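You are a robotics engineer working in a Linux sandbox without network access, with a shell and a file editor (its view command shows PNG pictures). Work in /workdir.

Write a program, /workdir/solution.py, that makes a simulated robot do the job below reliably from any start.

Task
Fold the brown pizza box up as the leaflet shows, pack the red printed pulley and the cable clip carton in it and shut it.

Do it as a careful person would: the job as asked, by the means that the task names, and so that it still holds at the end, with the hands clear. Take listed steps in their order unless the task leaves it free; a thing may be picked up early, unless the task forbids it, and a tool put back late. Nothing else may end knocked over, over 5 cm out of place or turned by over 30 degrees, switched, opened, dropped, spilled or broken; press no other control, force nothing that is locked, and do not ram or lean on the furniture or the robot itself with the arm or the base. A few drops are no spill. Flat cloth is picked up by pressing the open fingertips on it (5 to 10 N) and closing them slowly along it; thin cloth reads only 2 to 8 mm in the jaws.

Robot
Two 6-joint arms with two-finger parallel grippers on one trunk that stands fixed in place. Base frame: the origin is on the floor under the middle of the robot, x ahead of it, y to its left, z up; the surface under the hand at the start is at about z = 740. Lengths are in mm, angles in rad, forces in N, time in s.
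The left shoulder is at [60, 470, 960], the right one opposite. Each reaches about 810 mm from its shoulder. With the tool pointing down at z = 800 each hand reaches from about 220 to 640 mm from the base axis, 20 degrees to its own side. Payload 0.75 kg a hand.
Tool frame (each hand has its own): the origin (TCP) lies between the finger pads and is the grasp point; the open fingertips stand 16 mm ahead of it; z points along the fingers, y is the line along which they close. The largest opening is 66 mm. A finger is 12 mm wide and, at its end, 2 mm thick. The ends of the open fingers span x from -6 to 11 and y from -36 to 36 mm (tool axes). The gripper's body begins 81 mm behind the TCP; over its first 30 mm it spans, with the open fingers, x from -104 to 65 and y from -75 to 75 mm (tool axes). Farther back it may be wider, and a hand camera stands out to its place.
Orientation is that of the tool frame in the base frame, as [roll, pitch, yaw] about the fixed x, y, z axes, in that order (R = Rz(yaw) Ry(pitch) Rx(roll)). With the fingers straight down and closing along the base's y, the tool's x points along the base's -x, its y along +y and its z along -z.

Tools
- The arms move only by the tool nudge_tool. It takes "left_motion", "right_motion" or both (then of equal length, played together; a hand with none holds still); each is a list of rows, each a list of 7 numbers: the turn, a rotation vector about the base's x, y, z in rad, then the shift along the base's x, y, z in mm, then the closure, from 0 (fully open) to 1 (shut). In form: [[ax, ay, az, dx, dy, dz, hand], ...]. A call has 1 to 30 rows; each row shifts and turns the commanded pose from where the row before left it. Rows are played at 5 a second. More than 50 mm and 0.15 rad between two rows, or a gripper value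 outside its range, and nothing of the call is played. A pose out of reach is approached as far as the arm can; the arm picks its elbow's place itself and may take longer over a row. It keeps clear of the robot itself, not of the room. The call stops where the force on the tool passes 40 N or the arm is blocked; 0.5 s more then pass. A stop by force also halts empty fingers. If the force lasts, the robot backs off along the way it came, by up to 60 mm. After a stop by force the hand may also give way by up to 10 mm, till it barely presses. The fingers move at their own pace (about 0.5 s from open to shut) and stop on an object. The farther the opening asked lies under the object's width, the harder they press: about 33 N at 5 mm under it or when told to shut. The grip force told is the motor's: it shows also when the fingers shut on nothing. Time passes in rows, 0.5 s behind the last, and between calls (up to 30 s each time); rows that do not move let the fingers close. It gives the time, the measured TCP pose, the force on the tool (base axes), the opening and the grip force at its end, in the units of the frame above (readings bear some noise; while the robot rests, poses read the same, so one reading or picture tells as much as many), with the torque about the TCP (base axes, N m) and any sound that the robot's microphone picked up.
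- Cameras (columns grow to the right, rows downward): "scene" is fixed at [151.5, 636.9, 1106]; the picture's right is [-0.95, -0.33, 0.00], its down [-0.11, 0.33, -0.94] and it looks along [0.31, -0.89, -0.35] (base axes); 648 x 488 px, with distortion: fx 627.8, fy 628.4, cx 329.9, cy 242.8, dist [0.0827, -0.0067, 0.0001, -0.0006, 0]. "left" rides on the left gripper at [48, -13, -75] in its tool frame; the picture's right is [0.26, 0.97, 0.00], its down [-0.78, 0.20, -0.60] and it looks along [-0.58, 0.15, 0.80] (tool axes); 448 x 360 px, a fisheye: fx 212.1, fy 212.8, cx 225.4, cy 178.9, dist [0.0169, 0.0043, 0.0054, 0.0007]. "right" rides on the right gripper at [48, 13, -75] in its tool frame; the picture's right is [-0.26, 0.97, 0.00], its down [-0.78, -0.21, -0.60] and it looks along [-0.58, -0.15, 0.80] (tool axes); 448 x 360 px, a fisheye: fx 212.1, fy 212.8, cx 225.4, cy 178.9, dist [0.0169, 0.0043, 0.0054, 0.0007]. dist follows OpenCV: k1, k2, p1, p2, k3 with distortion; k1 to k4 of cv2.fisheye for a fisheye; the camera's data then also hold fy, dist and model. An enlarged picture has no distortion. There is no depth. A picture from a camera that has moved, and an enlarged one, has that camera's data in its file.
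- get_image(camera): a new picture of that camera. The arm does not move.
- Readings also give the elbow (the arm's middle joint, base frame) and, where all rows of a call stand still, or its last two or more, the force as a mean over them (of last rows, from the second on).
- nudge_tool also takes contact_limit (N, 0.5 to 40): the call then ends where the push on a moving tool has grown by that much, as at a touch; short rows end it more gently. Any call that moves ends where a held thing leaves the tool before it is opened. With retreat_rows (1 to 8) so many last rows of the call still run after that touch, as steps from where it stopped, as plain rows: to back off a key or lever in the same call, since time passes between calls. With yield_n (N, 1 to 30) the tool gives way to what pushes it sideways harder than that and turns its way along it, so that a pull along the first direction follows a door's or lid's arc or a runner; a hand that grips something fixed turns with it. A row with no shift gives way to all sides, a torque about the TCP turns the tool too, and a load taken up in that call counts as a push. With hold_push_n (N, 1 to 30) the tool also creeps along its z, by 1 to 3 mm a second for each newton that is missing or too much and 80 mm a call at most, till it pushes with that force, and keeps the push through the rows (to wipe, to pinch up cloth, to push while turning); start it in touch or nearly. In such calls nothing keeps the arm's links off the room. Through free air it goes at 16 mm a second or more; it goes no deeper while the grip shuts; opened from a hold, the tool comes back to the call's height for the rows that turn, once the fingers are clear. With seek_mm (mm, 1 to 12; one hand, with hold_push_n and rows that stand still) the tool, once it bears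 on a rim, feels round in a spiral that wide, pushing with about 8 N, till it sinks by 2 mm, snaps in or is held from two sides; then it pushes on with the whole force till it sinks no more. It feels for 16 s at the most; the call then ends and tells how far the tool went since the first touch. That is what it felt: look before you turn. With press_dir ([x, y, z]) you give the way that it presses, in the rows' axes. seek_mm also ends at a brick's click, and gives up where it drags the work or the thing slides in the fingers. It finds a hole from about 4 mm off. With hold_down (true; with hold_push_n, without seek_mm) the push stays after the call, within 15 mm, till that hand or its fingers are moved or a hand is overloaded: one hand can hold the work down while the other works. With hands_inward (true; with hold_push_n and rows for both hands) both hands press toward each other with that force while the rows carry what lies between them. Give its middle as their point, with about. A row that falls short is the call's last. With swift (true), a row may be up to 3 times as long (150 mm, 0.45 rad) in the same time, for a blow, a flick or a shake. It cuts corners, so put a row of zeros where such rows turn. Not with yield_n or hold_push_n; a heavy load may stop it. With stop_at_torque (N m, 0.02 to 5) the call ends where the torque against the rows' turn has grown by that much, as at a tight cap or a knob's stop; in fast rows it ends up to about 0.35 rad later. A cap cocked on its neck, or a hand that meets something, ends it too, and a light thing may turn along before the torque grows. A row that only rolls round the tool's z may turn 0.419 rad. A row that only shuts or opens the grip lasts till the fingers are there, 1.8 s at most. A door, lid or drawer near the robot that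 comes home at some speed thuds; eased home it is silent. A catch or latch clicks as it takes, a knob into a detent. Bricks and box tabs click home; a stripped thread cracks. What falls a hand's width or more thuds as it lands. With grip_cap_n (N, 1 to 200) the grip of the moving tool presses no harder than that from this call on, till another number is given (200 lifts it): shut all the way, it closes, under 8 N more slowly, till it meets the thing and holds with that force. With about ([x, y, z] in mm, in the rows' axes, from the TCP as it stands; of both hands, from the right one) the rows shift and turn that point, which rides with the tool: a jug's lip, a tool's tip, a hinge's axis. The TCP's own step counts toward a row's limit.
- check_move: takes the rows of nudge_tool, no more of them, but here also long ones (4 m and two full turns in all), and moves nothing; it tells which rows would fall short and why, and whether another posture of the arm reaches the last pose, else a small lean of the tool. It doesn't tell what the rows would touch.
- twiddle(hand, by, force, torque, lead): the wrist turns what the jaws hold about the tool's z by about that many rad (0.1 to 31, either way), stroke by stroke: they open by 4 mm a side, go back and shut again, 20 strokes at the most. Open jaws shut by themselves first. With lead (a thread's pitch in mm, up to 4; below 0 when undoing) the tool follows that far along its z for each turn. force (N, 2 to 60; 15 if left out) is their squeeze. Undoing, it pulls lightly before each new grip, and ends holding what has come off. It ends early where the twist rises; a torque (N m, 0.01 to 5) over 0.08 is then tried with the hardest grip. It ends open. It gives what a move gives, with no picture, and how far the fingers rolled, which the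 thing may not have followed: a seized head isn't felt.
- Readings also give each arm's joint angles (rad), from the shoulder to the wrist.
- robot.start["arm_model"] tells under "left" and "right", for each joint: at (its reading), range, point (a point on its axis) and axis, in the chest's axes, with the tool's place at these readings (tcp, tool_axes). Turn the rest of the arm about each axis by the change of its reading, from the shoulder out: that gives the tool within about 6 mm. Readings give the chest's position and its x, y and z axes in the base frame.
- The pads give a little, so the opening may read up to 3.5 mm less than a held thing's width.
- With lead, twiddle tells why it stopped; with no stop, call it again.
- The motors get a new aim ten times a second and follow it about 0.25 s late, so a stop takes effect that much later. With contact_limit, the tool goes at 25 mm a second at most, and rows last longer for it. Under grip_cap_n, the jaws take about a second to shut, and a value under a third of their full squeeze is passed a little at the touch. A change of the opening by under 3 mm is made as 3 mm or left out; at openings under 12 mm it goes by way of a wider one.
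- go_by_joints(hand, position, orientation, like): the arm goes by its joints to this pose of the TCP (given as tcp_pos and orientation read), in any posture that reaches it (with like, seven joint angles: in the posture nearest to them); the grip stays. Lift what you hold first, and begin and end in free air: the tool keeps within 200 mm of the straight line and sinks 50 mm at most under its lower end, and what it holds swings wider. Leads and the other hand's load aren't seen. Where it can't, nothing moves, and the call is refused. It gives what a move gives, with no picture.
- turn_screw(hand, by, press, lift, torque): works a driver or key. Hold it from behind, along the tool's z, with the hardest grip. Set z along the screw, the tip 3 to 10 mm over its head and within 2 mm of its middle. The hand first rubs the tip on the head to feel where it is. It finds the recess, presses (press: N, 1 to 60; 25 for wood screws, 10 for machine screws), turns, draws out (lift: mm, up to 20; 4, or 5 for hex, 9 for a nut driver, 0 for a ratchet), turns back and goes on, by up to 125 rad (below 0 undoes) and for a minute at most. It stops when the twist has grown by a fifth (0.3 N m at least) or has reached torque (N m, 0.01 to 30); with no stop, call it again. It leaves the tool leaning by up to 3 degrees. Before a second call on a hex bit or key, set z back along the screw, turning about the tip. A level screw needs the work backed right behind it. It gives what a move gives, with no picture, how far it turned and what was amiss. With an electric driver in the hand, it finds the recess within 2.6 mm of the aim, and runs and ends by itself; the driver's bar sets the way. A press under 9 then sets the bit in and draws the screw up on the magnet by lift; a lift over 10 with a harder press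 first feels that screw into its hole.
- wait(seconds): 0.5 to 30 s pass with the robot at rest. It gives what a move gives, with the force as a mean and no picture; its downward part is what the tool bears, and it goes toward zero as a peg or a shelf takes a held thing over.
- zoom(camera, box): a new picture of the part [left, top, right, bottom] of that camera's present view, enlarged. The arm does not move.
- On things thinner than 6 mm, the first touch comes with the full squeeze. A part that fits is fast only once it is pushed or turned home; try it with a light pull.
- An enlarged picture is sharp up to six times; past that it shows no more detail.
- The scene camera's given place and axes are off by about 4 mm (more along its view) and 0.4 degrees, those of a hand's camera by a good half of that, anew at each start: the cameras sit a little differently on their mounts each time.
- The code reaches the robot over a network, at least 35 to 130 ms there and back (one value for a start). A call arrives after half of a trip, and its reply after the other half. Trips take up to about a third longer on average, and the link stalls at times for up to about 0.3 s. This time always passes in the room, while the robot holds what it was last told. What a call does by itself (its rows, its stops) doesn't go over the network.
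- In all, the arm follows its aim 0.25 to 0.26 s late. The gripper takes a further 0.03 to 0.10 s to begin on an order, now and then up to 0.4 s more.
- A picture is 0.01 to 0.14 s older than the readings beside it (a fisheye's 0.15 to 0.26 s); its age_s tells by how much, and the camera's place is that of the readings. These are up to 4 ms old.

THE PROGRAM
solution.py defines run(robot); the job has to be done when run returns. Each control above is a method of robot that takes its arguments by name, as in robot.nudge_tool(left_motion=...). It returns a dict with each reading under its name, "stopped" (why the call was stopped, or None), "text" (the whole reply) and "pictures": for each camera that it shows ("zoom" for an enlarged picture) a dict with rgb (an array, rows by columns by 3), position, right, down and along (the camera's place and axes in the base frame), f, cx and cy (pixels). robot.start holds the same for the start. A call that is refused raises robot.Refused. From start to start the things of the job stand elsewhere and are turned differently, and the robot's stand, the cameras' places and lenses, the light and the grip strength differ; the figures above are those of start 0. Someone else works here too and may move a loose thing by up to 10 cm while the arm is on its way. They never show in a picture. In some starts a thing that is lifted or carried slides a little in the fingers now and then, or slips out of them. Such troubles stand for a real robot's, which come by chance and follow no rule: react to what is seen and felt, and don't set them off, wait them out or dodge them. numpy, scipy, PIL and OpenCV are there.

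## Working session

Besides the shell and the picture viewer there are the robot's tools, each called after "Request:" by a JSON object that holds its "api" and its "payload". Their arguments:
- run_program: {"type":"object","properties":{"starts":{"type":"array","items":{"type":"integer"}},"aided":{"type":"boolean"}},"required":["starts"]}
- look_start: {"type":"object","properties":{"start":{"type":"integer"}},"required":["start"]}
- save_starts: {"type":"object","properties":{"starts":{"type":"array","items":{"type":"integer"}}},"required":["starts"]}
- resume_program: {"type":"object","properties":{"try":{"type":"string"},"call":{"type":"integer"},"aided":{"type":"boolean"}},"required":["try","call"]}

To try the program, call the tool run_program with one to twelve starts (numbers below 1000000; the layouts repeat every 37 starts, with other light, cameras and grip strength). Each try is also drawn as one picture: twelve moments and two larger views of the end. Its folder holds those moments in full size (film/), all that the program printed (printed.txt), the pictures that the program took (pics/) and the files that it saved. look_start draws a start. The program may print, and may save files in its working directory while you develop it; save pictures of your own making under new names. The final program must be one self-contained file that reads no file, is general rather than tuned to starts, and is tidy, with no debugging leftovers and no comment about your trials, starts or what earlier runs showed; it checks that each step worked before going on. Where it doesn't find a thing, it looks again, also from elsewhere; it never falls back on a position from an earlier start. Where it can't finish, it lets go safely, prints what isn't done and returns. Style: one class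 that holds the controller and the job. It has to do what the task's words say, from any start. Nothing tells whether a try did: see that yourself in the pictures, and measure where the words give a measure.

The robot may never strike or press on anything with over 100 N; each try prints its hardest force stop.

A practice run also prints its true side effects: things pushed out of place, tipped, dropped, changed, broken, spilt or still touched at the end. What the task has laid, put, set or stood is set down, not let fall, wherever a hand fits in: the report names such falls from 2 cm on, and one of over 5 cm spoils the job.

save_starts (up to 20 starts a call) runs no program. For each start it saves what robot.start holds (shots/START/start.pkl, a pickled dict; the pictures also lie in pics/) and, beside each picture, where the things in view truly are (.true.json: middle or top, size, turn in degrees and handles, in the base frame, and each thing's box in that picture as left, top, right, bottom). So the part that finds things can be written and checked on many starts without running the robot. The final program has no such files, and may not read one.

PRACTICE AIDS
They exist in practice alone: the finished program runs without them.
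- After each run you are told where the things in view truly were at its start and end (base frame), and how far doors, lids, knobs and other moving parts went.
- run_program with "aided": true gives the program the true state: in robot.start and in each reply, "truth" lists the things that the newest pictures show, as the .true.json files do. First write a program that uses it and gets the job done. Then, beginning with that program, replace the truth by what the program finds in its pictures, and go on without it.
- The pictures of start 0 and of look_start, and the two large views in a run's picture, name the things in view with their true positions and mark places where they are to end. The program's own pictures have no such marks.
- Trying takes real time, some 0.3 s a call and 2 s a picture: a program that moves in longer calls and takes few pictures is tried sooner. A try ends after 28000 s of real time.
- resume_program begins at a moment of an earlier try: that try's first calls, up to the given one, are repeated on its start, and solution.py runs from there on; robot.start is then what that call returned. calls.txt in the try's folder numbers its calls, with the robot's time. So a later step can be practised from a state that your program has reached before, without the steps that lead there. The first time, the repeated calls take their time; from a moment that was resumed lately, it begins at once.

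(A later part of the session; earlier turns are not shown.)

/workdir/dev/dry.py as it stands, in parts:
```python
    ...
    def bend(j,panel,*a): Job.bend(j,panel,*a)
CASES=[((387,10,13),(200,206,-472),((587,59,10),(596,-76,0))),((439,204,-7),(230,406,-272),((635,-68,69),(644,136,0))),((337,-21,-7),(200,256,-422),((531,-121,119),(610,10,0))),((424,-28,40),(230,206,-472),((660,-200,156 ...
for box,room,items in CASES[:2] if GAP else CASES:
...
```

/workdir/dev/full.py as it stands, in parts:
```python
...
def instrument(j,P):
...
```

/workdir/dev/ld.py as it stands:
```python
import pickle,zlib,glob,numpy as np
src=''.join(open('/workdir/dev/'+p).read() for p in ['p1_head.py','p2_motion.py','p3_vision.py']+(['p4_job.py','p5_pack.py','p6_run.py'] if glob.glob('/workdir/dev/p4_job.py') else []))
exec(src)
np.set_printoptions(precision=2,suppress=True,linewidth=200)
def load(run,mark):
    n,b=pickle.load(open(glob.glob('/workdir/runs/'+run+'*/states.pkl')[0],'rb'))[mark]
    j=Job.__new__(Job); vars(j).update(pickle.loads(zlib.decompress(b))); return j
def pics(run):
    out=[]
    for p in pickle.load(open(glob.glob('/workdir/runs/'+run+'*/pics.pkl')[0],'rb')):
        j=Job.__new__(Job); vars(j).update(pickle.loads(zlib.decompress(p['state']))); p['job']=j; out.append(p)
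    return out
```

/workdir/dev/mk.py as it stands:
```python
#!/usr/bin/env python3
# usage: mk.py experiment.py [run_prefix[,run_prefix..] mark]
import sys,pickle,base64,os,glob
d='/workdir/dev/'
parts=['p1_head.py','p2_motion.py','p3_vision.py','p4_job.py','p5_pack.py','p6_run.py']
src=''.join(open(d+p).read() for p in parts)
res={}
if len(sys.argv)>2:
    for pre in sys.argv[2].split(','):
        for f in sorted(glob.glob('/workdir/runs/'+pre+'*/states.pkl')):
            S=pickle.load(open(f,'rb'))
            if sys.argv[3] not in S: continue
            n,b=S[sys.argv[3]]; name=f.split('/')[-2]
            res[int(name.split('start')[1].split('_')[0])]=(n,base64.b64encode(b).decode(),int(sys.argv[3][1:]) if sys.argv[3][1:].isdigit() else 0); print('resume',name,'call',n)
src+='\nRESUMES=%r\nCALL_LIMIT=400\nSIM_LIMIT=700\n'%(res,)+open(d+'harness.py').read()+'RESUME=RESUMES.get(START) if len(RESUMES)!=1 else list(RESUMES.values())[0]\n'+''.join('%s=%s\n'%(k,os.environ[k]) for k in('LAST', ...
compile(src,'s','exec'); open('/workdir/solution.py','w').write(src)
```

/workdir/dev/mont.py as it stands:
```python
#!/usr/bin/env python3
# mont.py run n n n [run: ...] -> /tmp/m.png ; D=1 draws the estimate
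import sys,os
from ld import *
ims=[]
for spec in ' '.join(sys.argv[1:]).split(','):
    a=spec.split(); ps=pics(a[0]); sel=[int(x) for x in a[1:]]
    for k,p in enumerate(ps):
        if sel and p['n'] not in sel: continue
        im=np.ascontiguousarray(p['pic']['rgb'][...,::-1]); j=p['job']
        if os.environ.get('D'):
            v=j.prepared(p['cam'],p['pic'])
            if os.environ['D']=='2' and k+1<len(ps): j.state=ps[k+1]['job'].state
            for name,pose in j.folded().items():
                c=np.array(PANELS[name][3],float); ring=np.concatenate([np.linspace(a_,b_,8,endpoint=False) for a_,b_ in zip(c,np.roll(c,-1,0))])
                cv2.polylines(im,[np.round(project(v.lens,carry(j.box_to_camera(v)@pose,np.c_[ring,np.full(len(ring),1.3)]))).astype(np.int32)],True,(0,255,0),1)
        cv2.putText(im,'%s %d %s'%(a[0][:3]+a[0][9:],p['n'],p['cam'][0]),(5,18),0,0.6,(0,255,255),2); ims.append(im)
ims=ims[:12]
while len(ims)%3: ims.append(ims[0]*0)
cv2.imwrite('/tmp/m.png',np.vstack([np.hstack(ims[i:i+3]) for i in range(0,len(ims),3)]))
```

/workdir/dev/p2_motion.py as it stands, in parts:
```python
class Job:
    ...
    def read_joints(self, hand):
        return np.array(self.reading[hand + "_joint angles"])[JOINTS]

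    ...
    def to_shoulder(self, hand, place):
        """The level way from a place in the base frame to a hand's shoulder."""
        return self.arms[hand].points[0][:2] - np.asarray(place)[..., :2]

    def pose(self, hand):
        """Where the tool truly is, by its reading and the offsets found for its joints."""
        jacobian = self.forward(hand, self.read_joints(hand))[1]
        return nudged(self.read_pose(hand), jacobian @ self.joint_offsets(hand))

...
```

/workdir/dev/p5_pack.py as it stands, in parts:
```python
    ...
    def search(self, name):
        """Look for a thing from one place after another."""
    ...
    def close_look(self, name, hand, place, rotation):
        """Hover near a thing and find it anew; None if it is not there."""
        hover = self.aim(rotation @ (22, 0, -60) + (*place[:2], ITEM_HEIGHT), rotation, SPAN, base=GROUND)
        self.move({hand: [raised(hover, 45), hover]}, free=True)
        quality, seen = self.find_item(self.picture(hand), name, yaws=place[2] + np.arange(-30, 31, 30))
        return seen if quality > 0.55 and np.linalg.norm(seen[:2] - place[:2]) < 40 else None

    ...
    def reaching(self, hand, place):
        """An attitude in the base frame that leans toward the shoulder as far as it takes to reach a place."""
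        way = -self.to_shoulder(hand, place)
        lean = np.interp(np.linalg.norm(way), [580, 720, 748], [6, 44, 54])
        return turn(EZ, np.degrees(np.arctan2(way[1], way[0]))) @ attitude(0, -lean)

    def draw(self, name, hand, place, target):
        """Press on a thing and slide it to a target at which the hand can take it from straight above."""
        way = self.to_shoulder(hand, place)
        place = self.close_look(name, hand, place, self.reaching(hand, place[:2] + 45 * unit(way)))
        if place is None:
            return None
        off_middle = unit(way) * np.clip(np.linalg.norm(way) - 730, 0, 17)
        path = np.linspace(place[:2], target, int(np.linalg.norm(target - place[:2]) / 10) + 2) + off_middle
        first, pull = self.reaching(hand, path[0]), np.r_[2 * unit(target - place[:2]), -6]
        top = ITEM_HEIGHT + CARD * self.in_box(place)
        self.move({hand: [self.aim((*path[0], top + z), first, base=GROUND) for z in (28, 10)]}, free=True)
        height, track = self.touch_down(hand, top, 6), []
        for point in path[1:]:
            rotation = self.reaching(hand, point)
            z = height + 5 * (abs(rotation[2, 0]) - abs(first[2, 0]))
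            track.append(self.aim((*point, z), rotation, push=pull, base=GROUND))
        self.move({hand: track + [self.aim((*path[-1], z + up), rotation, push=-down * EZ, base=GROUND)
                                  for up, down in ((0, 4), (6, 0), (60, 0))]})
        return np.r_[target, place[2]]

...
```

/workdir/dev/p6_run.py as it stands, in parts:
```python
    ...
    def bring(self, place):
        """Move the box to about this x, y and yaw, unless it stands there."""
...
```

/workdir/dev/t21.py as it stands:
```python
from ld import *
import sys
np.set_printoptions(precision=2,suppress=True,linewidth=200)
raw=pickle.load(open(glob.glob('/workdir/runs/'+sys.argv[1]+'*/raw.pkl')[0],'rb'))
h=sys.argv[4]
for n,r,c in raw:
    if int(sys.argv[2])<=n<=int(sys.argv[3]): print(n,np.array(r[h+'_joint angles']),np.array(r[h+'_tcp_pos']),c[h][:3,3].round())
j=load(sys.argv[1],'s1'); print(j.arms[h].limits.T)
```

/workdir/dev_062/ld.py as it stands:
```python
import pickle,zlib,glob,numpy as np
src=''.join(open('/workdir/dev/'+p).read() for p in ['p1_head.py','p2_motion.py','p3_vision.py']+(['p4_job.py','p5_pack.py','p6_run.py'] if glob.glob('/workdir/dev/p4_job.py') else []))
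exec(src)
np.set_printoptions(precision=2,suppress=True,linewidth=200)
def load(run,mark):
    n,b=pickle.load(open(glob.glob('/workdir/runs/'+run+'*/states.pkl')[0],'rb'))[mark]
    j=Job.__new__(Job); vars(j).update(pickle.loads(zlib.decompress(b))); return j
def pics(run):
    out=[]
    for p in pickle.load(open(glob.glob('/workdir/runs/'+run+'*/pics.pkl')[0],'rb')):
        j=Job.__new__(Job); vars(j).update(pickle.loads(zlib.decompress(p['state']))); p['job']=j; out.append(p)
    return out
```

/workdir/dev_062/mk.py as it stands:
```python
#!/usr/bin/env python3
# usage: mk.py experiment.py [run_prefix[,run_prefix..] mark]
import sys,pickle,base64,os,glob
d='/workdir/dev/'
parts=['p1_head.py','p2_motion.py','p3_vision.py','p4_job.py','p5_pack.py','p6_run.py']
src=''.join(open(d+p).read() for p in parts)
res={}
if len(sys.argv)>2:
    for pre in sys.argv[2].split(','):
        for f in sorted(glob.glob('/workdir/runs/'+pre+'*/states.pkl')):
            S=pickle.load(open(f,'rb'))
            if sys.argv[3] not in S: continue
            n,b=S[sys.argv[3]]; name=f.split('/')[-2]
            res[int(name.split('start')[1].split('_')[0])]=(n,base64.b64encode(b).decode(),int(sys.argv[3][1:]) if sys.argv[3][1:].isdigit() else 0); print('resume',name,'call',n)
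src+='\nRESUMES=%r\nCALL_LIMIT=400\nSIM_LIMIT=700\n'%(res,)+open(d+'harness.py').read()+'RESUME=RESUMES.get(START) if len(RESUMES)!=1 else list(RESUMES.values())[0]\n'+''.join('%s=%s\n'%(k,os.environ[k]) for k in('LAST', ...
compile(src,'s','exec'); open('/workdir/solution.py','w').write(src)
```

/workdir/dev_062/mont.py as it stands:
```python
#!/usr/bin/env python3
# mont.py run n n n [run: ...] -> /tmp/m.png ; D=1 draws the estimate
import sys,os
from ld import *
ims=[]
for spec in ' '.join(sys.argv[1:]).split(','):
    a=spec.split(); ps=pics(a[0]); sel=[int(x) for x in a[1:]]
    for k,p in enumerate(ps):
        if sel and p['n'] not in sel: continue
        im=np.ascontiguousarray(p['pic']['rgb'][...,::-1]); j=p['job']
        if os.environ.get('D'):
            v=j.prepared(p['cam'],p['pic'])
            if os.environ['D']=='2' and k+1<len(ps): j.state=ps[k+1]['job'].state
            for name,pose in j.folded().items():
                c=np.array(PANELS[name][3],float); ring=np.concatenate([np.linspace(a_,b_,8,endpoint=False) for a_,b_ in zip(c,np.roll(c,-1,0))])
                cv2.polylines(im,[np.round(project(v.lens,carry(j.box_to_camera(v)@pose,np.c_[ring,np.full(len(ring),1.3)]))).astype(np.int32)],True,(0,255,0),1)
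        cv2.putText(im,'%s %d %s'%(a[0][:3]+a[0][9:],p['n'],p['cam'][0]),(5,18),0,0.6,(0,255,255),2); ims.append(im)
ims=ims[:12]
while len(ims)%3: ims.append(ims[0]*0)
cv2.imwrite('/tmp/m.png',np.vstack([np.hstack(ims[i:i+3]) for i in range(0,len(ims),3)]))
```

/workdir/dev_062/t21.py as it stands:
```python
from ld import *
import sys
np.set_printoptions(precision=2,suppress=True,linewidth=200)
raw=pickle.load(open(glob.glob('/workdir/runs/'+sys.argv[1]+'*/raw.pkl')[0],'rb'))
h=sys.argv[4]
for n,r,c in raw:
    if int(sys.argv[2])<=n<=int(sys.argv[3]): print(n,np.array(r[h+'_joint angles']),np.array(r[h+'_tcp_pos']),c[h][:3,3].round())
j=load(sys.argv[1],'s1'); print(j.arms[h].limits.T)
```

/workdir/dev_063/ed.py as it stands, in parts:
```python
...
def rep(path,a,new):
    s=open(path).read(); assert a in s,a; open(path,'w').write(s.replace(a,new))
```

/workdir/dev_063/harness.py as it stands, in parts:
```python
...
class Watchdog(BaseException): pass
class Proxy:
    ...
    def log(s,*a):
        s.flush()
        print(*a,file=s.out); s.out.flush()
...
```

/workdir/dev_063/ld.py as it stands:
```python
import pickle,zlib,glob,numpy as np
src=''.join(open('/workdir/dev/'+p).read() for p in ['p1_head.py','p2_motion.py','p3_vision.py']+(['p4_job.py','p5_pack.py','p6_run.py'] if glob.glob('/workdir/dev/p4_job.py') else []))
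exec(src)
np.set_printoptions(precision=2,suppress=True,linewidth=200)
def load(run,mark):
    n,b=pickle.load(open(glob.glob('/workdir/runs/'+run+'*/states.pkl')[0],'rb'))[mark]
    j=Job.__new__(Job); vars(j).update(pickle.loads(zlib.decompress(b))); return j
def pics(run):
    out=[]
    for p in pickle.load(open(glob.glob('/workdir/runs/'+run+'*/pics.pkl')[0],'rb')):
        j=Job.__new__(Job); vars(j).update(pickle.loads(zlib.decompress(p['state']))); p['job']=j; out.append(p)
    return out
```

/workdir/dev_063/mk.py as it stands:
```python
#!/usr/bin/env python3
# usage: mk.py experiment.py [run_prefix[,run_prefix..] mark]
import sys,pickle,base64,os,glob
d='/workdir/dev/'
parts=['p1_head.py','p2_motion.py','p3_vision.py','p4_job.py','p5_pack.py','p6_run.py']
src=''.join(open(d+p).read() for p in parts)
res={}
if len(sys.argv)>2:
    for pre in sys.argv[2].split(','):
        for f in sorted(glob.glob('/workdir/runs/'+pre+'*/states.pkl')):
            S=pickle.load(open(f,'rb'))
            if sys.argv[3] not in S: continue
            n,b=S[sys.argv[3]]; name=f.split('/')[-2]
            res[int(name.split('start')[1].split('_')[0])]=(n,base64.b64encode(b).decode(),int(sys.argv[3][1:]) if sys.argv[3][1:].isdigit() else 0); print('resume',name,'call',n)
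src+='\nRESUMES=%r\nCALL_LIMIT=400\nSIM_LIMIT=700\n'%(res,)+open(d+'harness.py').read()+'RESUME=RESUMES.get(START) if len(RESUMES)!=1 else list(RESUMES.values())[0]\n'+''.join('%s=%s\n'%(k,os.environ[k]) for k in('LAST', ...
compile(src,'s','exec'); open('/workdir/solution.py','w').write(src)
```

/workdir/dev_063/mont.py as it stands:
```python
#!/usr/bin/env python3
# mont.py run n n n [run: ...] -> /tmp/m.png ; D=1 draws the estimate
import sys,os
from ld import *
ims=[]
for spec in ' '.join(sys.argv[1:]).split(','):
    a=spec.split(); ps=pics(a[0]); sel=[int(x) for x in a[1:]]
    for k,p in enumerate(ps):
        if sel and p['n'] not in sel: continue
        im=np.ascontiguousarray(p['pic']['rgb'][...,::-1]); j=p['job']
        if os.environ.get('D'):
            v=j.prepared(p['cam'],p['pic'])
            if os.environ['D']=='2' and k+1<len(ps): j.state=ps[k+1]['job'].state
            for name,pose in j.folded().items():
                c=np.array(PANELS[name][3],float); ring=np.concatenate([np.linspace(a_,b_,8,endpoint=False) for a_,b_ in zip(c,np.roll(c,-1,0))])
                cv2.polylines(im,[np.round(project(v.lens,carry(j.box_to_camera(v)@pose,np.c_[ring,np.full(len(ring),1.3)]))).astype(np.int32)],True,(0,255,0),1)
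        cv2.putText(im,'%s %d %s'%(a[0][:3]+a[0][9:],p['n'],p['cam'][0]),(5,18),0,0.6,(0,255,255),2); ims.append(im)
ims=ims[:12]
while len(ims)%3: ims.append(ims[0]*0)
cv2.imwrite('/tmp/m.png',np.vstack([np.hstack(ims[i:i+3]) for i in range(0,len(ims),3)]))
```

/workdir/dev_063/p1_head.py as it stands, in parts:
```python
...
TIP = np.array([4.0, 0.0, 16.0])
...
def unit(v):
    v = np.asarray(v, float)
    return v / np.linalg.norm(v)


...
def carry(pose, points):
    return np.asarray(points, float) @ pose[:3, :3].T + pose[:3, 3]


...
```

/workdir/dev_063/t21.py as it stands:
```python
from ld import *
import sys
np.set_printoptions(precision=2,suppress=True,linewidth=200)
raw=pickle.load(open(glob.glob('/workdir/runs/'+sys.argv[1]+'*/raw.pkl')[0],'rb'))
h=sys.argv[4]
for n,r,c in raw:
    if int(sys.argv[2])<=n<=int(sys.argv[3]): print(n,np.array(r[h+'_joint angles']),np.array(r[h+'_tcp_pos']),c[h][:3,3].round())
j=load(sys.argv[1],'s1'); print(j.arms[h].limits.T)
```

Request:
{"api": "resume_program", "payload": {"try": "063_start44", "call": 307, "aided": true}}

```text
start 44: the program ran to its end; ended at 1077 s after 388 calls; force stops 0; side effects: none; picture: runs/064_start44/film.png
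truly, at the start (base frame, mm): brown pizza box middle [439.0, 204.0, 741.0], turned 173.0 degrees; red printed pulley middle [644.0, 136.0, 748.0], turned -147.0 degrees; brown pizza box inside top [438.0, 202.0, 743.0], turned 173.0 degrees; cable clip carton middle [635.0, -68.0, 748.0], turned 69.0 degrees; brown pizza box lid flap middle [398.0, -112.0, 741.0], turned to 0.0 degrees (shut 90.0, open 0.0); brown pizza box right lid wing middle [315.0, -2.0, 741.0], turned to 0.0 degrees (shut 90.0, open 0.0); brown pizza box lid middle [411.0, -11.0, 741.0], turned to 0.0 degrees (shut 90.0, open 0.0); brown pizza box right side middle [333.0, 218.0, 741.0], turned to 0.0 degrees (shut 90.0, open 0.0); brown pizza box front wall middle [453.0, 314.0, 741.0], turned to -0.0 degrees (shut 90.0, open 0.0); brown pizza box right front ear middle [348.0, 329.0, 741.0], turned to -0.0 degrees (shut 90.0, open 0.0); brown pizza box left lid wing middle [506.0, -27.0, 741.0], turned to 0.0 degrees (shut 90.0, open 0.0); brown pizza box wall top middle [456.0, 342.0, 741.0], turned to -0.0 degrees (shut 90.0, open 0.0); brown pizza box right back ear middle [319.0, 108.0, 741.0], turned to 0.0 degrees (shut 90.0, open 0.0); brown pizza box back wall middle [424.0, 94.0, 741.0], turned to -0.0 degrees (shut 90.0, open 0.0); brown pizza box inner wall middle [460.0, 369.0, 741.0], turned to 0.0 degrees (shut 90.0, open 0.0); brown pizza box left side middle [544.0, 190.0, 741.0], turned to 0.0 degrees (shut 90.0, open 0.0)
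truly, at the end (base frame, mm): brown pizza box middle [347.0, 3.0, 741.0], turned 91.0 degrees; red printed pulley middle [644.0, 136.0, 748.0], turned -147.0 degrees; brown pizza box inside top [346.0, 3.0, 743.0], turned 91.0 degrees; cable clip carton middle [632.0, 22.0, 761.0], turned 68.0 degrees; brown pizza box wall top middle [431.0, 4.0, 791.0], turned to 81.6 degrees (shut 90.0, open 0.0); brown pizza box front wall middle [434.0, 4.0, 766.0], turned to 89.5 degrees (shut 90.0, open 0.0); brown pizza box inner wall middle [427.0, 4.0, 767.0], turned to 97.5 degrees (shut 90.0, open 0.0); brown pizza box right side middle [346.0, 85.0, 766.0], turned to 88.8 degrees (shut 90.0, open 0.0); brown pizza box left side middle [349.0, -79.0, 766.0], turned to 88.8 degrees (shut 90.0, open 0.0); leaflet middle [812.0, 142.0, 873.0], turned -91.0 degrees; white carrying handle middle [325.0, -345.0, 790.0], turned 0.0 degrees; teal caddy middle [495.0, -391.0, 757.0], turned -90.0 degrees; brown pizza box right back ear middle [264.0, 55.0, 767.0], turned to 91.2 degrees (shut 90.0, open 0.0); brown pizza box left back ear middle [266.0, -54.0, 767.0], turned to 92.6 degrees (shut 90.0, open 0.0); brown pizza box left lid wing middle [194.0, -74.0, 855.0], turned to 99.4 degrees (shut 90.0, open 0.0); brown pizza box right lid wing middle [191.0, 73.0, 855.0], turned to 99.6 degrees (shut 90.0, open 0.0)
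truly, parts that move: brown pizza box lid flap turns from 90 (shut) to 0 (open) degrees: 0 at the start, 0 to 120.3 on the way, 57.7 at the end; brown pizza box right lid wing turns from 90 (shut) to 0 (open) degrees: 0 at the start, 0 to 167.7 on the way, 99.6 at the end; brown pizza box lid turns from 90 (shut) to 0 (open) degrees: 0 at the start, -1.3 to 35 on the way, 16.3 at the end; brown pizza box right side turns from 90 (shut) to 0 (open) degrees: 0 at the start, 0 to 139.4 on the way, 88.8 at the end; brown pizza box front wall turns from 90 (shut) to 0 (open) degrees: -0 at the start, -1.6 to 90.3 on the way, 89.5 at the end; brown pizza box right front ear turns from 90 (shut) to 0 (open) degrees: -0 at the start, -10.1 to 136.7 on the way, 89.6 at the end; brown pizza box left lid wing turns from 90 (shut) to 0 (open) degrees: 0 at the start, 0 to 167.6 on the way, 99.4 at the end; brown pizza box wall top turns from 90 (shut) to 0 (open) degrees: -0 at the start, -0 to 96 on the way, 81.6 at the end
pack carton: the carton can't be taken
pack carton: the carton can't be taken
pack carton: the carton can't be taken
pack carton: the carton can't be taken
EXC Trouble("the carton can't be taken")
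```

```bash
cd /workdir; head -50 runs/064_start44/log.txt | sed 's/box\[.*//' | cut -c1-220; cd dev; python3 mont.py "064_start44" 
```

```text
== mark s11 call 307
== step 11 pack the carton
#308 523s L tip[-43.1  75.1 141. ] lag[ 1.7 -0.   1. ] F[ 1.4 -0.6 -3.1] w66 R tip[  39.8 -455.8  201.5] lag[2.9 1.4 1.3] F[-3.7 -0.5 -0.9] w66 
#309 524s 
#310 pic left 
  fit l 0.89 [377.8 154.5   2.9] FW=90 WT=83 IW=97 BW=47 LID=13 FL=60 nS=90 nFE=90 nBE=93 nW=105 fS=90 fFE=90 fBE=94 fW=105
#311 525s L tip[ 0.5 84.2 63.4] lag[0.4 1.1 1.4] F[ 1.3 -0.5  1.5] w40 
#312 527s L tip[ 0.5 83.8 23.7] lag[ 0.5  0.7 -0.3] F[ 0.3 -0.6  5.8] w8 
#313 532s L tip[  41.7 -153.6   24.3] lag[4.7 3.1 1.3] F[-5.8  8.7 10.8] w8 
#314 533s L tip[-0.9 79.5 61.6] lag[ -0.6  -3.  -13.4] F[ 1.7  2.4 -2.3] w30 
#315 534s L tip[-46.4  74.4 130.4] lag[-1.3 -0.  -9.6] F[ 7.1  6.4 -0.6] w66 R tip[300.7 103.4 200.4] lag[0.6 3.5 0.4] F[0.  0.3 0.3] w66 
#316 536s 
#317 pic left 
  fit l 0.89 [343.4   4.3 -88.9] FW=90 WT=83 IW=97 BW=47 LID=13 FL=60 nS=90 nFE=90 nBE=93 nW=105 fS=90 fFE=90 fBE=94 fW=105
#318 537s L tip[-182.9  172.7  159.7] lag[-0.6  2.5 -0.2] F[ 3.4  5.2 -1.2] w66 
#319 538s 
#320 pic left 
  item carton 0.81 [629.6 -68.3 159. ] ([635.0, -68.0, 748.0], 69.0, 0)
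#321 542s R tip[195.5 159.6 159.6] lag[-2.  -2.8 -0.3] F[ 1.6 -4.  -0.6] w66 
#322 543s 
#323 pic right 
  item carton 0.84 [634.6 -64.  157.5] ([635.0, -68.0, 748.0], 69.0, 0)
#324 546s R tip[102.1 247.9  55.8] lag[ 1.6 -3.  -4.4] F[-0.7  1.1  1.5] w66 
#325 547s 
#326 pic right 
  item carton 0.25 [652.1  14.5 159. ] ([655.0, 13.0, 748.0], 70.0, 0)
#327 548s L tip[-181.6  170.6  159.7] lag[ 0.6  0.3 -0.3] F[ 3.9  5.3 -0.6] w66 
#328 549s 
#329 pic left 
  item carton 0.84 [650.9  12.3 160.5] ([655.0, 13.0, 748.0], 70.0, 0)
#330 552s R tip[195.1 166.3 160. ] lag[-2.6  3.8  0.1] F[-2.9  5.5 -1. ] w66 
#331 553s 
#332 pic right 
  item carton 0.82 [655.2  16.2 159. ] ([655.0, 13.0, 748.0], 70.0, 0)
#333 556s L tip[-30.6 257.2  48. ] lag[ 5.6 -7.6 -1.6] F[-1.9 -1.8  1.3] w66 
#334 557s 
#335 pic left 
  item carton 0.94 [656.   11.5 159. ] ([655.0, 13.0, 748.0], 70.0, 0)
#336 558s L tip[-11.  297.5  28.5] lag[ 0.5 -2.   1.5] F[-5.2 -6.6  2.5] w0 
#337 559s L tip[-11.8 299.5  23.7] lag[-0.3 -0.1 -0.8] F[-1.4 -2.1  5.2] w0 
#338 560s L tip[-11.1 300.2  23.4] lag[0.4 0.6 0.9] F[-3.9 -5.9  7.7] w0 
#339 562s L tip[-10.9 300.4  23.3] lag[ 0.2  0.2 -0.1] F[5.4 6.3 4.7] w0 
  touch l err -0.2
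#340 567s L tip[-146.5  163.1   76.9] lag[-3.3  4.8 -3.2] F[ 0.7  0.8 -3.4] w0 
#341 571s L tip[-114.1  166.6   80.5] lag[-1.6  2.9  3.7] F[0.2 0.7 1.4] w66 
#342 572s 
#343 pic left 
  item carton 0.43 [651.   14.9 159.8] ([655.0, 13.0, 748.0], 70.0, 0)
#344 577s L tip[-182.6  172.9  157.6] lag[-0.4  2.9 -2.3] F[ 3.1  5.  -1.6] w66 
#345 579s 
```

View /tmp/m.png

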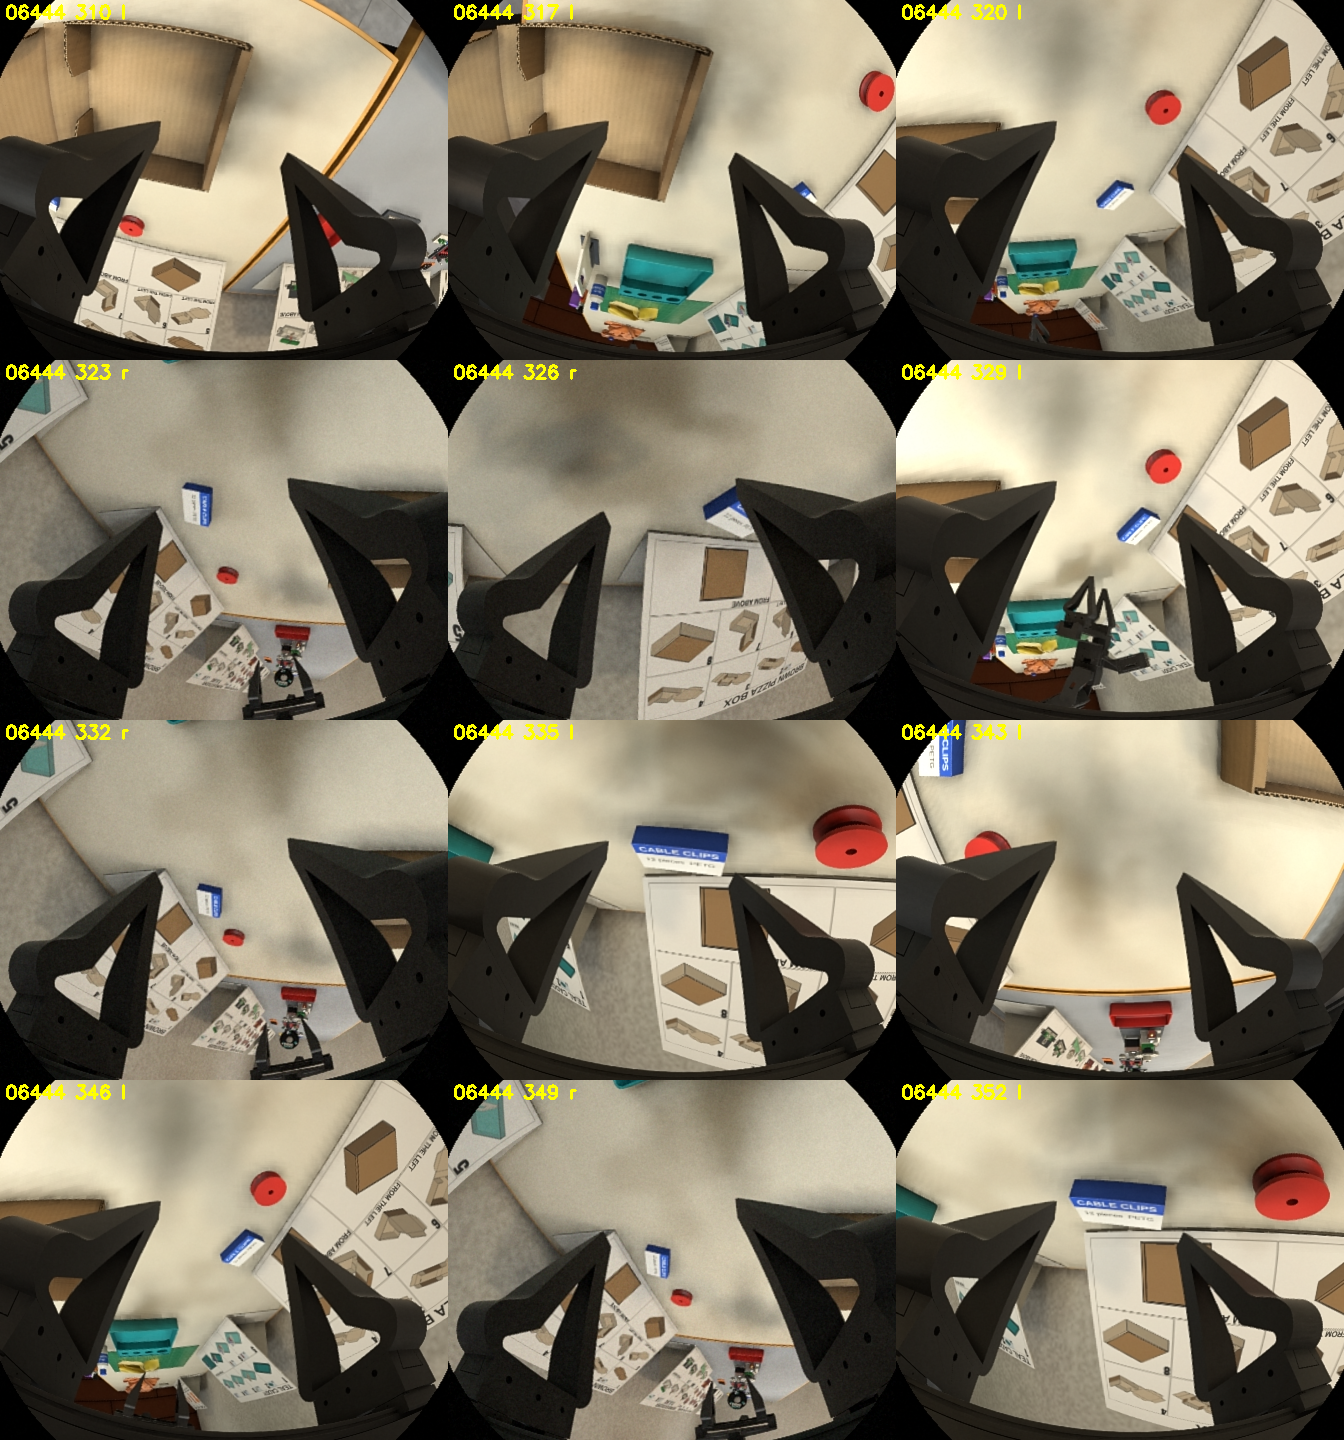

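```bash
cd /workdir/dev; python3 - <<'E'
from ed import *
P='p5_pack.py'
rep(P,'''np.clip(np.linalg.norm(way) - 730, 0, 17)''','''np.clip(np.linalg.norm(way) - 747, 0, 10)''')
rep(P,'[580, 720, 748], [6, 44, 54]','[580, 720, 749], [6, 44, 55]')
rep('dry.py','(668,-2,0)','(660,-2,0)')
E
python3 dry.py | tail -4;  DROP=1 ./mk.py full.py 063_start44 s11
```

```text
(387, 10, 13) calls 327 time 527
    pack/draw left limit 0.0 [ 0.66  1.22  0.8  -0.    0.21  0.  ]
    pack/draw right limit -0.01 [ 0.67  1.24  0.78 -0.    0.21  0.  ]
(387, 10, 13) calls 327 time 518
resume 063_start44 call 307
```

Request:
{"api": "resume_program", "payload": {"try": "063_start44", "call": 307, "aided": true}}

```text
start 44: the program ran to its end; ended at 719 s after 148 calls; force stops 0; side effects: none; picture: runs/065_start44/film.png
truly, at the start (base frame, mm): brown pizza box middle [439.0, 204.0, 741.0], turned 173.0 degrees; red printed pulley middle [644.0, 136.0, 748.0], turned -147.0 degrees; brown pizza box inside top [438.0, 202.0, 743.0], turned 173.0 degrees; cable clip carton middle [635.0, -68.0, 748.0], turned 69.0 degrees; brown pizza box lid flap middle [398.0, -112.0, 741.0], turned to 0.0 degrees (shut 90.0, open 0.0); brown pizza box right lid wing middle [315.0, -2.0, 741.0], turned to 0.0 degrees (shut 90.0, open 0.0); brown pizza box lid middle [411.0, -11.0, 741.0], turned to 0.0 degrees (shut 90.0, open 0.0); brown pizza box right side middle [333.0, 218.0, 741.0], turned to 0.0 degrees (shut 90.0, open 0.0); brown pizza box front wall middle [453.0, 314.0, 741.0], turned to -0.0 degrees (shut 90.0, open 0.0); brown pizza box right front ear middle [348.0, 329.0, 741.0], turned to -0.0 degrees (shut 90.0, open 0.0); brown pizza box left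 lid wing middle [506.0, -27.0, 741.0], turned to 0.0 degrees (shut 90.0, open 0.0); brown pizza box wall top middle [456.0, 342.0, 741.0], turned to -0.0 degrees (shut 90.0, open 0.0); brown pizza box right back ear middle [319.0, 108.0, 741.0], turned to 0.0 degrees (shut 90.0, open 0.0); brown pizza box back wall middle [424.0, 94.0, 741.0], turned to -0.0 degrees (shut 90.0, open 0.0); brown pizza box inner wall middle [460.0, 369.0, 741.0], turned to 0.0 degrees (shut 90.0, open 0.0); brown pizza box left side middle [544.0, 190.0, 741.0], turned to 0.0 degrees (shut 90.0, open 0.0)
truly, at the end (base frame, mm): brown pizza box middle [347.0, 2.0, 741.0], turned 91.0 degrees; red printed pulley middle [644.0, 136.0, 748.0], turned -147.0 degrees; brown pizza box inside top [345.0, 2.0, 743.0], turned 91.0 degrees; cable clip carton middle [657.0, 12.0, 748.0], turned 69.0 degrees; leaflet middle [812.0, 142.0, 873.0], turned -91.0 degrees; brown pizza box front wall middle [434.0, 4.0, 766.0], turned to 89.5 degrees (shut 90.0, open 0.0); brown pizza box wall top middle [430.0, 4.0, 791.0], turned to 81.6 degrees (shut 90.0, open 0.0); brown pizza box inner wall middle [427.0, 4.0, 767.0], turned to 97.5 degrees (shut 90.0, open 0.0); brown pizza box left side middle [349.0, -80.0, 766.0], turned to 88.8 degrees (shut 90.0, open 0.0); white carrying handle middle [325.0, -345.0, 790.0], turned 0.0 degrees; teal caddy middle [495.0, -391.0, 757.0], turned -90.0 degrees; brown pizza box right side middle [345.0, 84.0, 766.0], turned to 88.8 degrees (shut 90.0, open 0.0); brown pizza box left back ear middle [266.0, -54.0, 767.0], turned to 92.6 degrees (shut 90.0, open 0.0); brown pizza box left lid wing middle [195.0, -76.0, 855.0], turned to 99.4 degrees (shut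 90.0, open 0.0); brown pizza box back wall middle [242.0, -1.0, 758.0], turned to 41.4 degrees (shut 90.0, open 0.0); brown pizza box lid middle [179.0, -2.0, 842.0], turned to 15.6 degrees (shut 90.0, open 0.0)
truly, parts that move: brown pizza box lid flap turns from 90 (shut) to 0 (open) degrees: 0 at the start, 0 to 57.7 on the way, 57.7 at the end; brown pizza box right lid wing turns from 90 (shut) to 0 (open) degrees: 0 at the start, 0 to 99.6 on the way, 99.6 at the end; brown pizza box lid turns from 90 (shut) to 0 (open) degrees: 0 at the start, 0 to 16.3 on the way, 15.6 at the end; brown pizza box right side turns from 90 (shut) to 0 (open) degrees: 0 at the start, 0 to 88.8 on the way, 88.8 at the end; brown pizza box front wall turns from 90 (shut) to 0 (open) degrees: -0 at the start, -0 to 89.6 on the way, 89.5 at the end; brown pizza box right front ear turns from 90 (shut) to 0 (open) degrees: -0 at the start, -0 to 89.6 on the way, 89.6 at the end; brown pizza box left lid wing turns from 90 (shut) to 0 (open) degrees: 0 at the start, 0 to 99.4 on the way, 99.4 at the end; brown pizza box wall top turns from 90 (shut) to 0 (open) degrees: -0 at the start, -0 to 82.2 on the way, 81.6 at the end
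pack carton: the left hand can't reach [648.  19. 771.]
pack carton: the left hand can't reach [648.  19. 771.]
pack carton: the left hand can't reach [650.  20. 773.]
pack carton: the left hand can't reach [652.  20. 777.]
EXC Trouble("the left hand can't reach [652.  20. 777.]")
```

```bash
cd /workdir; sed -n 28,70p runs/065_start44/log.txt | sed 's/box\[.*//' | cut -c1-220; cd dev; python3 t21.py 065_start44 333 340 left
```

```text
#328 549s 
#329 pic left 
  item carton 0.85 [651.5  12.  159.8] ([655.0, 13.0, 748.0], 70.0, 0)
#330 552s R tip[195.3 166.2 160.4] lag[-2.6  3.9  0.5] F[-3.1  6.3 -1. ] w66 
#331 553s 
#332 pic right 
  item carton 0.82 [655.9  16.8 159. ] ([655.0, 13.0, 748.0], 70.0, 0)
#333 556s L tip[-30.6 256.6  45.3] lag[ 4.9 -9.3 -4.1] F[-3.7 -4.3  1.6] w66 
#334 557s 
#335 pic left 
  item carton 0.94 [656.1  11.4 159. ] ([655.0, 13.0, 748.0], 70.0, 0)
#336 559s L tip[  1.5 310.2  28.5] lag[ 2.1 -2.2  1.4] F[-5.2 -7.1  2.7] w0 
#337 560s L tip[  0.5 312.4  24.3] lag[ 1.2 -0.  -0.7] F[-0.2 -1.1  4.2] w0 
#338 560s L tip[  0.6 312.5  24. ] lag[1.3 0.1 1. ] F[-4.3 -6.6  8.4] w0 
#339 562s L tip[  1.8 311.4  24.2] lag[ 1.1 -1.1  0.2] F[-0.4 -0.9  4. ] w0 
  touch l err 0.1
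#340 567s L tip[-138.2  178.    78. ] lag[-5.1  6.4 -2.6] F[ 0.6  0.8 -3.1] w0 
#341 571s L tip[-114.8  169.3   81.6] lag[-2.5  4.8  4.8] F[0.2 0.6 1.4] w66 
#342 572s 
#343 pic left 
  item carton 0.41 [654.4  14.9 160.5] ([658.0, 12.0, 748.0], 70.0, 0)
#344 578s L tip[-182.4  174.2  158.4] lag[-0.3  3.  -1.5] F[ 4.3  5.3 -1.9] w66 
#345 579s 
#346 pic left 
  item carton 0.84 [654.5  11.8 159. ] ([658.0, 12.0, 748.0], 70.0, 0)
#347 580s R tip[198.7 161.9 161.2] lag[ 0.8 -0.3  1.3] F[-3.9  6.5 -0.5] w66 
#348 581s 
#349 pic right 
  item carton 0.81 [658.1  15.4 159. ] ([658.0, 12.0, 748.0], 70.0, 0)
#350 584s L tip[-34.  265.   48.4] lag[ 1.2 -3.6 -0.4] F[-1.3 -1.7  1.3] w66 
#351 585s 
#352 pic left 
  item carton 0.94 [658.1  11.3 159. ] ([658.0, 12.0, 748.0], 70.0, 0)
#353 586s L tip[ -1.8 311.4  26.3] lag[ 0.2 -1.  -0.7] F[-6.1 -8.   3.2] w0 
#354 588s L tip[ -2.8 313.3  24.1] lag[-0.7  0.8 -0.9] F[-4.8 -6.7  6.6] w0 
#355 588s L tip[ -2.6 313.8  23.9] lag[-0.5  1.2  0.9] F[-4.4 -6.5  8.9] w0 
#356 590s L tip[ -2.9 313.7  23.9] lag[-0.3 -0.1 -0.1] F[4.8 4.9 4.6] w0 
  touch l err -0.2
#357 595s L tip[-142.   174.1   78. ] lag[-7.4  4.4 -2.3] F[ 0.9  0.9 -2.2] w0 
#358 599s L tip[-115.1  171.1   83.2] lag[-2.8  6.5  6.4] F[0.3 0.8 2.2] w66 
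#359 600s 
#360 pic left 
  item carton 0.4 [654.9  14.9 162.8] ([658.0, 12.0, 748.0], 69.0, 0)
333 [ 0.67  0.98  0.    1.02  0.02  0.41 -0.05] [597.1  39.  804.2] [510. 178. 930.]
334 [ 0.67  0.98  0.    1.02  0.02  0.41 -0.05] [597.   38.7 803.5] [601.  36. 809.]
336 [ 0.66  1.2   0.    0.79  0.07  0.14 -0.11] [647.6  13.  786.3] [601.  36. 809.]
337 [ 0.66  1.21  0.    0.78  0.04  0.14 -0.08] [649.6  13.8 782. ] [654.  11. 795.]
338 [ 0.66  1.21  0.    0.78  0.04  0.14 -0.08] [649.7  13.7 781.7] [652.  15. 779.]
339 [ 0.66  1.21  0.    0.77  0.09  0.14 -0.14] [648.9  12.9 781.9] [652.  15. 777.]
340 [ 0.63  0.81  0.    1.08 -0.01  1.11 -0.02] [524.1 136.  834. ] [651.  13. 784.]Traceback (most recent call last):
  File "/workdir/dev/t21.py", line 8, in <module>
    j=load(sys.argv[1],'s1'); print(j.arms[h].limits.T)
  File "/workdir/dev/ld.py", line 6, in load
    n,b=pickle.load(open(glob.glob('/workdir/runs/'+run+'*/states.pkl')[0],'rb'))[mark]
        ~~~~~~~~~~~~~~~~~~~~~~~~~~~~~~~~~~~~~~~~~~~~~~~~~~~~~~~~~~~~~~~~~~~~~~~~~^^^^^^
KeyError: 's1'
```

```bash
cd /workdir/dev; cat > exd.py <<'E'
exec(open('/workdir/dev/full.py').read().split('def experiment')[0]) if False else None
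E
python3 - <<'E'
s=open('/workdir/dev/full.py').read().split('def experiment')[0]
s+='''
def experiment(j,P):
    instrument(j,P)
    j.bring((340,0,-90))
    place=j.search('carton'); j.close_look('carton','right',place,j.reaching('right',place[:2]+45*unit(j.to_shoulder('right',place))))
    place=j.search('carton')
    m0=Job.move
    def move(self,tracks,**k):
        if list(tracks)==['left'] and len(tracks['left'])>10:
            for w in tracks['left'][:7]:
                m0(self,{'left':[w]},**k); P.log('   carton',P.truth['cable clip carton']['centre'],self.read_joints('left').round(2).tolist(),'tip',carry(self.pose('left'),TIP))
            raise Watchdog()
        else: m0(self,tracks,**k)
    Job.move=move
    j.draw('carton','left',place,np.array([512,140.]))
'''
open('/workdir/dev/exd.py','w').write(s)
E
./mk.py exd.py 063_start44 s11
```

```text
resume 063_start44 call 307
```

Request:
{"api": "resume_program", "payload": {"try": "063_start44", "call": 307, "aided": true}}

```text
start 44: the program ran to its end; ended at 562 s after 33 calls; force stops 0; side effects: order clips is still touched; picture: runs/066_start44/film.png
truly, at the start (base frame, mm): brown pizza box middle [439.0, 204.0, 741.0], turned 173.0 degrees; red printed pulley middle [644.0, 136.0, 748.0], turned -147.0 degrees; brown pizza box inside top [438.0, 202.0, 743.0], turned 173.0 degrees; cable clip carton middle [635.0, -68.0, 748.0], turned 69.0 degrees; brown pizza box lid flap middle [398.0, -112.0, 741.0], turned to 0.0 degrees (shut 90.0, open 0.0); brown pizza box right lid wing middle [315.0, -2.0, 741.0], turned to 0.0 degrees (shut 90.0, open 0.0); brown pizza box lid middle [411.0, -11.0, 741.0], turned to 0.0 degrees (shut 90.0, open 0.0); brown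 pizza box right side middle [333.0, 218.0, 741.0], turned to 0.0 degrees (shut 90.0, open 0.0); brown pizza box front wall middle [453.0, 314.0, 741.0], turned to -0.0 degrees (shut 90.0, open 0.0); brown pizza box right front ear middle [348.0, 329.0, 741.0], turned to -0.0 degrees (shut 90.0, open 0.0); brown pizza box left lid wing middle [506.0, -27.0, 741.0], turned to 0.0 degrees (shut 90.0, open 0.0); brown pizza box wall top middle [456.0, 342.0, 741.0], turned to -0.0 degrees (shut 90.0, open 0.0); brown pizza box right back ear middle [319.0, 108.0, 741.0], turned to 0.0 degrees (shut 90.0, open 0.0); brown pizza box back wall middle [424.0, 94.0, 741.0], turned to -0.0 degrees (shut 90.0, open 0.0); brown pizza box inner wall middle [460.0, 369.0, 741.0], turned to 0.0 degrees (shut 90.0, open 0.0); brown pizza box left side middle [544.0, 190.0, 741.0], turned to 0.0 degrees (shut 90.0, open 0.0)
truly, at the end (base frame, mm): brown pizza box middle [347.0, 2.0, 741.0], turned 91.0 degrees; red printed pulley middle [644.0, 136.0, 748.0], turned -147.0 degrees; brown pizza box inside top [345.0, 2.0, 743.0], turned 91.0 degrees; cable clip carton middle [655.0, 13.0, 748.0], turned 70.0 degrees; leaflet middle [812.0, 142.0, 873.0], turned -91.0 degrees; brown pizza box front wall middle [433.0, 3.0, 766.0], turned to 89.5 degrees (shut 90.0, open 0.0); brown pizza box wall top middle [430.0, 3.0, 791.0], turned to 81.6 degrees (shut 90.0, open 0.0); brown pizza box inner wall middle [426.0, 3.0, 767.0], turned to 97.5 degrees (shut 90.0, open 0.0); brown pizza box left side middle [348.0, -80.0, 766.0], turned to 88.8 degrees (shut 90.0, open 0.0); white carrying handle middle [325.0, -345.0, 790.0], turned 0.0 degrees; teal caddy middle [495.0, -391.0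, 757.0], turned -90.0 degrees; brown pizza box right side middle [345.0, 84.0, 766.0], turned to 88.8 degrees (shut 90.0, open 0.0); brown pizza box left back ear middle [266.0, -54.0, 767.0], turned to 92.6 degrees (shut 90.0, open 0.0); brown pizza box left lid wing middle [195.0, -74.0, 856.0], turned to 99.4 degrees (shut 90.0, open 0.0); brown pizza box back wall middle [242.0, 0.0, 758.0], turned to 41.7 degrees (shut 90.0, open 0.0); brown pizza box right back ear middle [263.0, 55.0, 767.0], turned to 91.2 degrees (shut 90.0, open 0.0)
truly, parts that move: brown pizza box lid flap turns from 90 (shut) to 0 (open) degrees: 0 at the start, 0 to 57.7 on the way, 57.7 at the end; brown pizza box right lid wing turns from 90 (shut) to 0 (open) degrees: 0 at the start, 0 to 99.6 on the way, 99.6 at the end; brown pizza box lid turns from 90 (shut) to 0 (open) degrees: 0 at the start, 0 to 16.3 on the way, 15.6 at the end; brown pizza box right side turns from 90 (shut) to 0 (open) degrees: 0 at the start, 0 to 88.8 on the way, 88.8 at the end; brown pizza box front wall turns from 90 (shut) to 0 (open) degrees: -0 at the start, -0 to 89.6 on the way, 89.5 at the end; brown pizza box right front ear turns from 90 (shut) to 0 (open) degrees: -0 at the start, -0 to 89.6 on the way, 89.6 at the end; brown pizza box left lid wing turns from 90 (shut) to 0 (open) degrees: 0 at the start, 0 to 99.4 on the way, 99.4 at the end; brown pizza box wall top turns from 90 (shut) to 0 (open) degrees: -0 at the start, -0 to 82.2 on the way, 81.6 at the end
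EXC Trouble("the left hand can't reach [647.  19. 769.]")
```

```bash
cd /workdir; tail -32 runs/066_start44/log.txt | sed 's/box\[.*//' | cut -c1-220 | head -24
```

```text
#330 552s R tip[194.2 168.1 159.8] lag[-0.8  3.7 -0.2] F[-3.3  5.2 -1.5] w66 
#331 553s 
#332 pic right 
  item carton 0.81 [655.4  16.8 159. ] ([655.0, 13.0, 748.0], 70.0, 0)
#333 556s L tip[-33.  256.4  45.1] lag[ 5.3 -9.7 -4. ] F[-3.3 -5.5  0.9] w66 
#334 557s 
#335 pic left 
  item carton 0.93 [657.   10.9 158.2] ([655.0, 13.0, 748.0], 70.0, 0)
#336 558s L tip[ -2.2 310.5  29.6] lag[ 3.  -1.8  2.5] F[-4.4 -7.6  3.2] w0 
#337 559s L tip[ -4.2 311.7  24.3] lag[ 1.  -0.7 -0.6] F[-0.4 -0.9  3.8] w0 
#338 560s L tip[ -4.3 312.   24. ] lag[ 0.9 -0.4  1.1] F[-4.1 -6.1  7.6] w0 
#339 561s L tip[ -4.5 313.2  24. ] lag[0.6 0.8 3. ] F[-3.5 -6.8  7.8] w0 
#340 562s L tip[ -4.2 313.9  24.3] lag[0.9 1.4 5.2] F[0.  0.8 5.8] w0 
ine 1505, in touch_down
    z=t0(self,hand,height,push,finger); P.log('  touch',hand[0],'err %.1f'%(z-height-abs(self.arms[hand].goal[2,0])*8.5)); return z
  File "solution.py", line 386, in touch_down
    self.move({hand: [self.shifted(hand, (0, 0, -2), push=feel)]})
    ~~~~~~~~~^^^^^^^^^^^^^^^^^^^^^^^^^^^^^^^^^^^^^^^^^^^^^^^^^^^^^
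  File "solution.py", line 1545, in move
    else: m0(self,tracks,**k)
          ~~^^^^^^^^^^^^^^^^^
  File "solution.py", line 1514, in move
    try: return m0(self,*a,**k)
                ~~^^^^^^^^^^^^^
```

```bash
cd /workdir/dev; python3 - <<'E'
from ed import *
P='p5_pack.py'
rep(P,'''np.clip(np.linalg.norm(way) - 747, 0, 10)''','''np.clip(np.linalg.norm(way) - 738, 0, 11)''')
rep(P,'[580, 720, 749], [6, 44, 55]','[580, 720, 742], [6, 45, 54.5]')
E
python3 dry.py | tail -4;  DROP=1 ./mk.py full.py 063_start44 s11
```

```text
(387, 10, 13) calls 327 time 527
    pack/draw left limit 0.01 [ 0.66  1.21  0.82 -0.    0.19  0.  ]
    pack/draw right limit -0.01 [ 0.67  1.23  0.78 -0.    0.22  0.  ]
(387, 10, 13) calls 327 time 518
resume 063_start44 call 307
```

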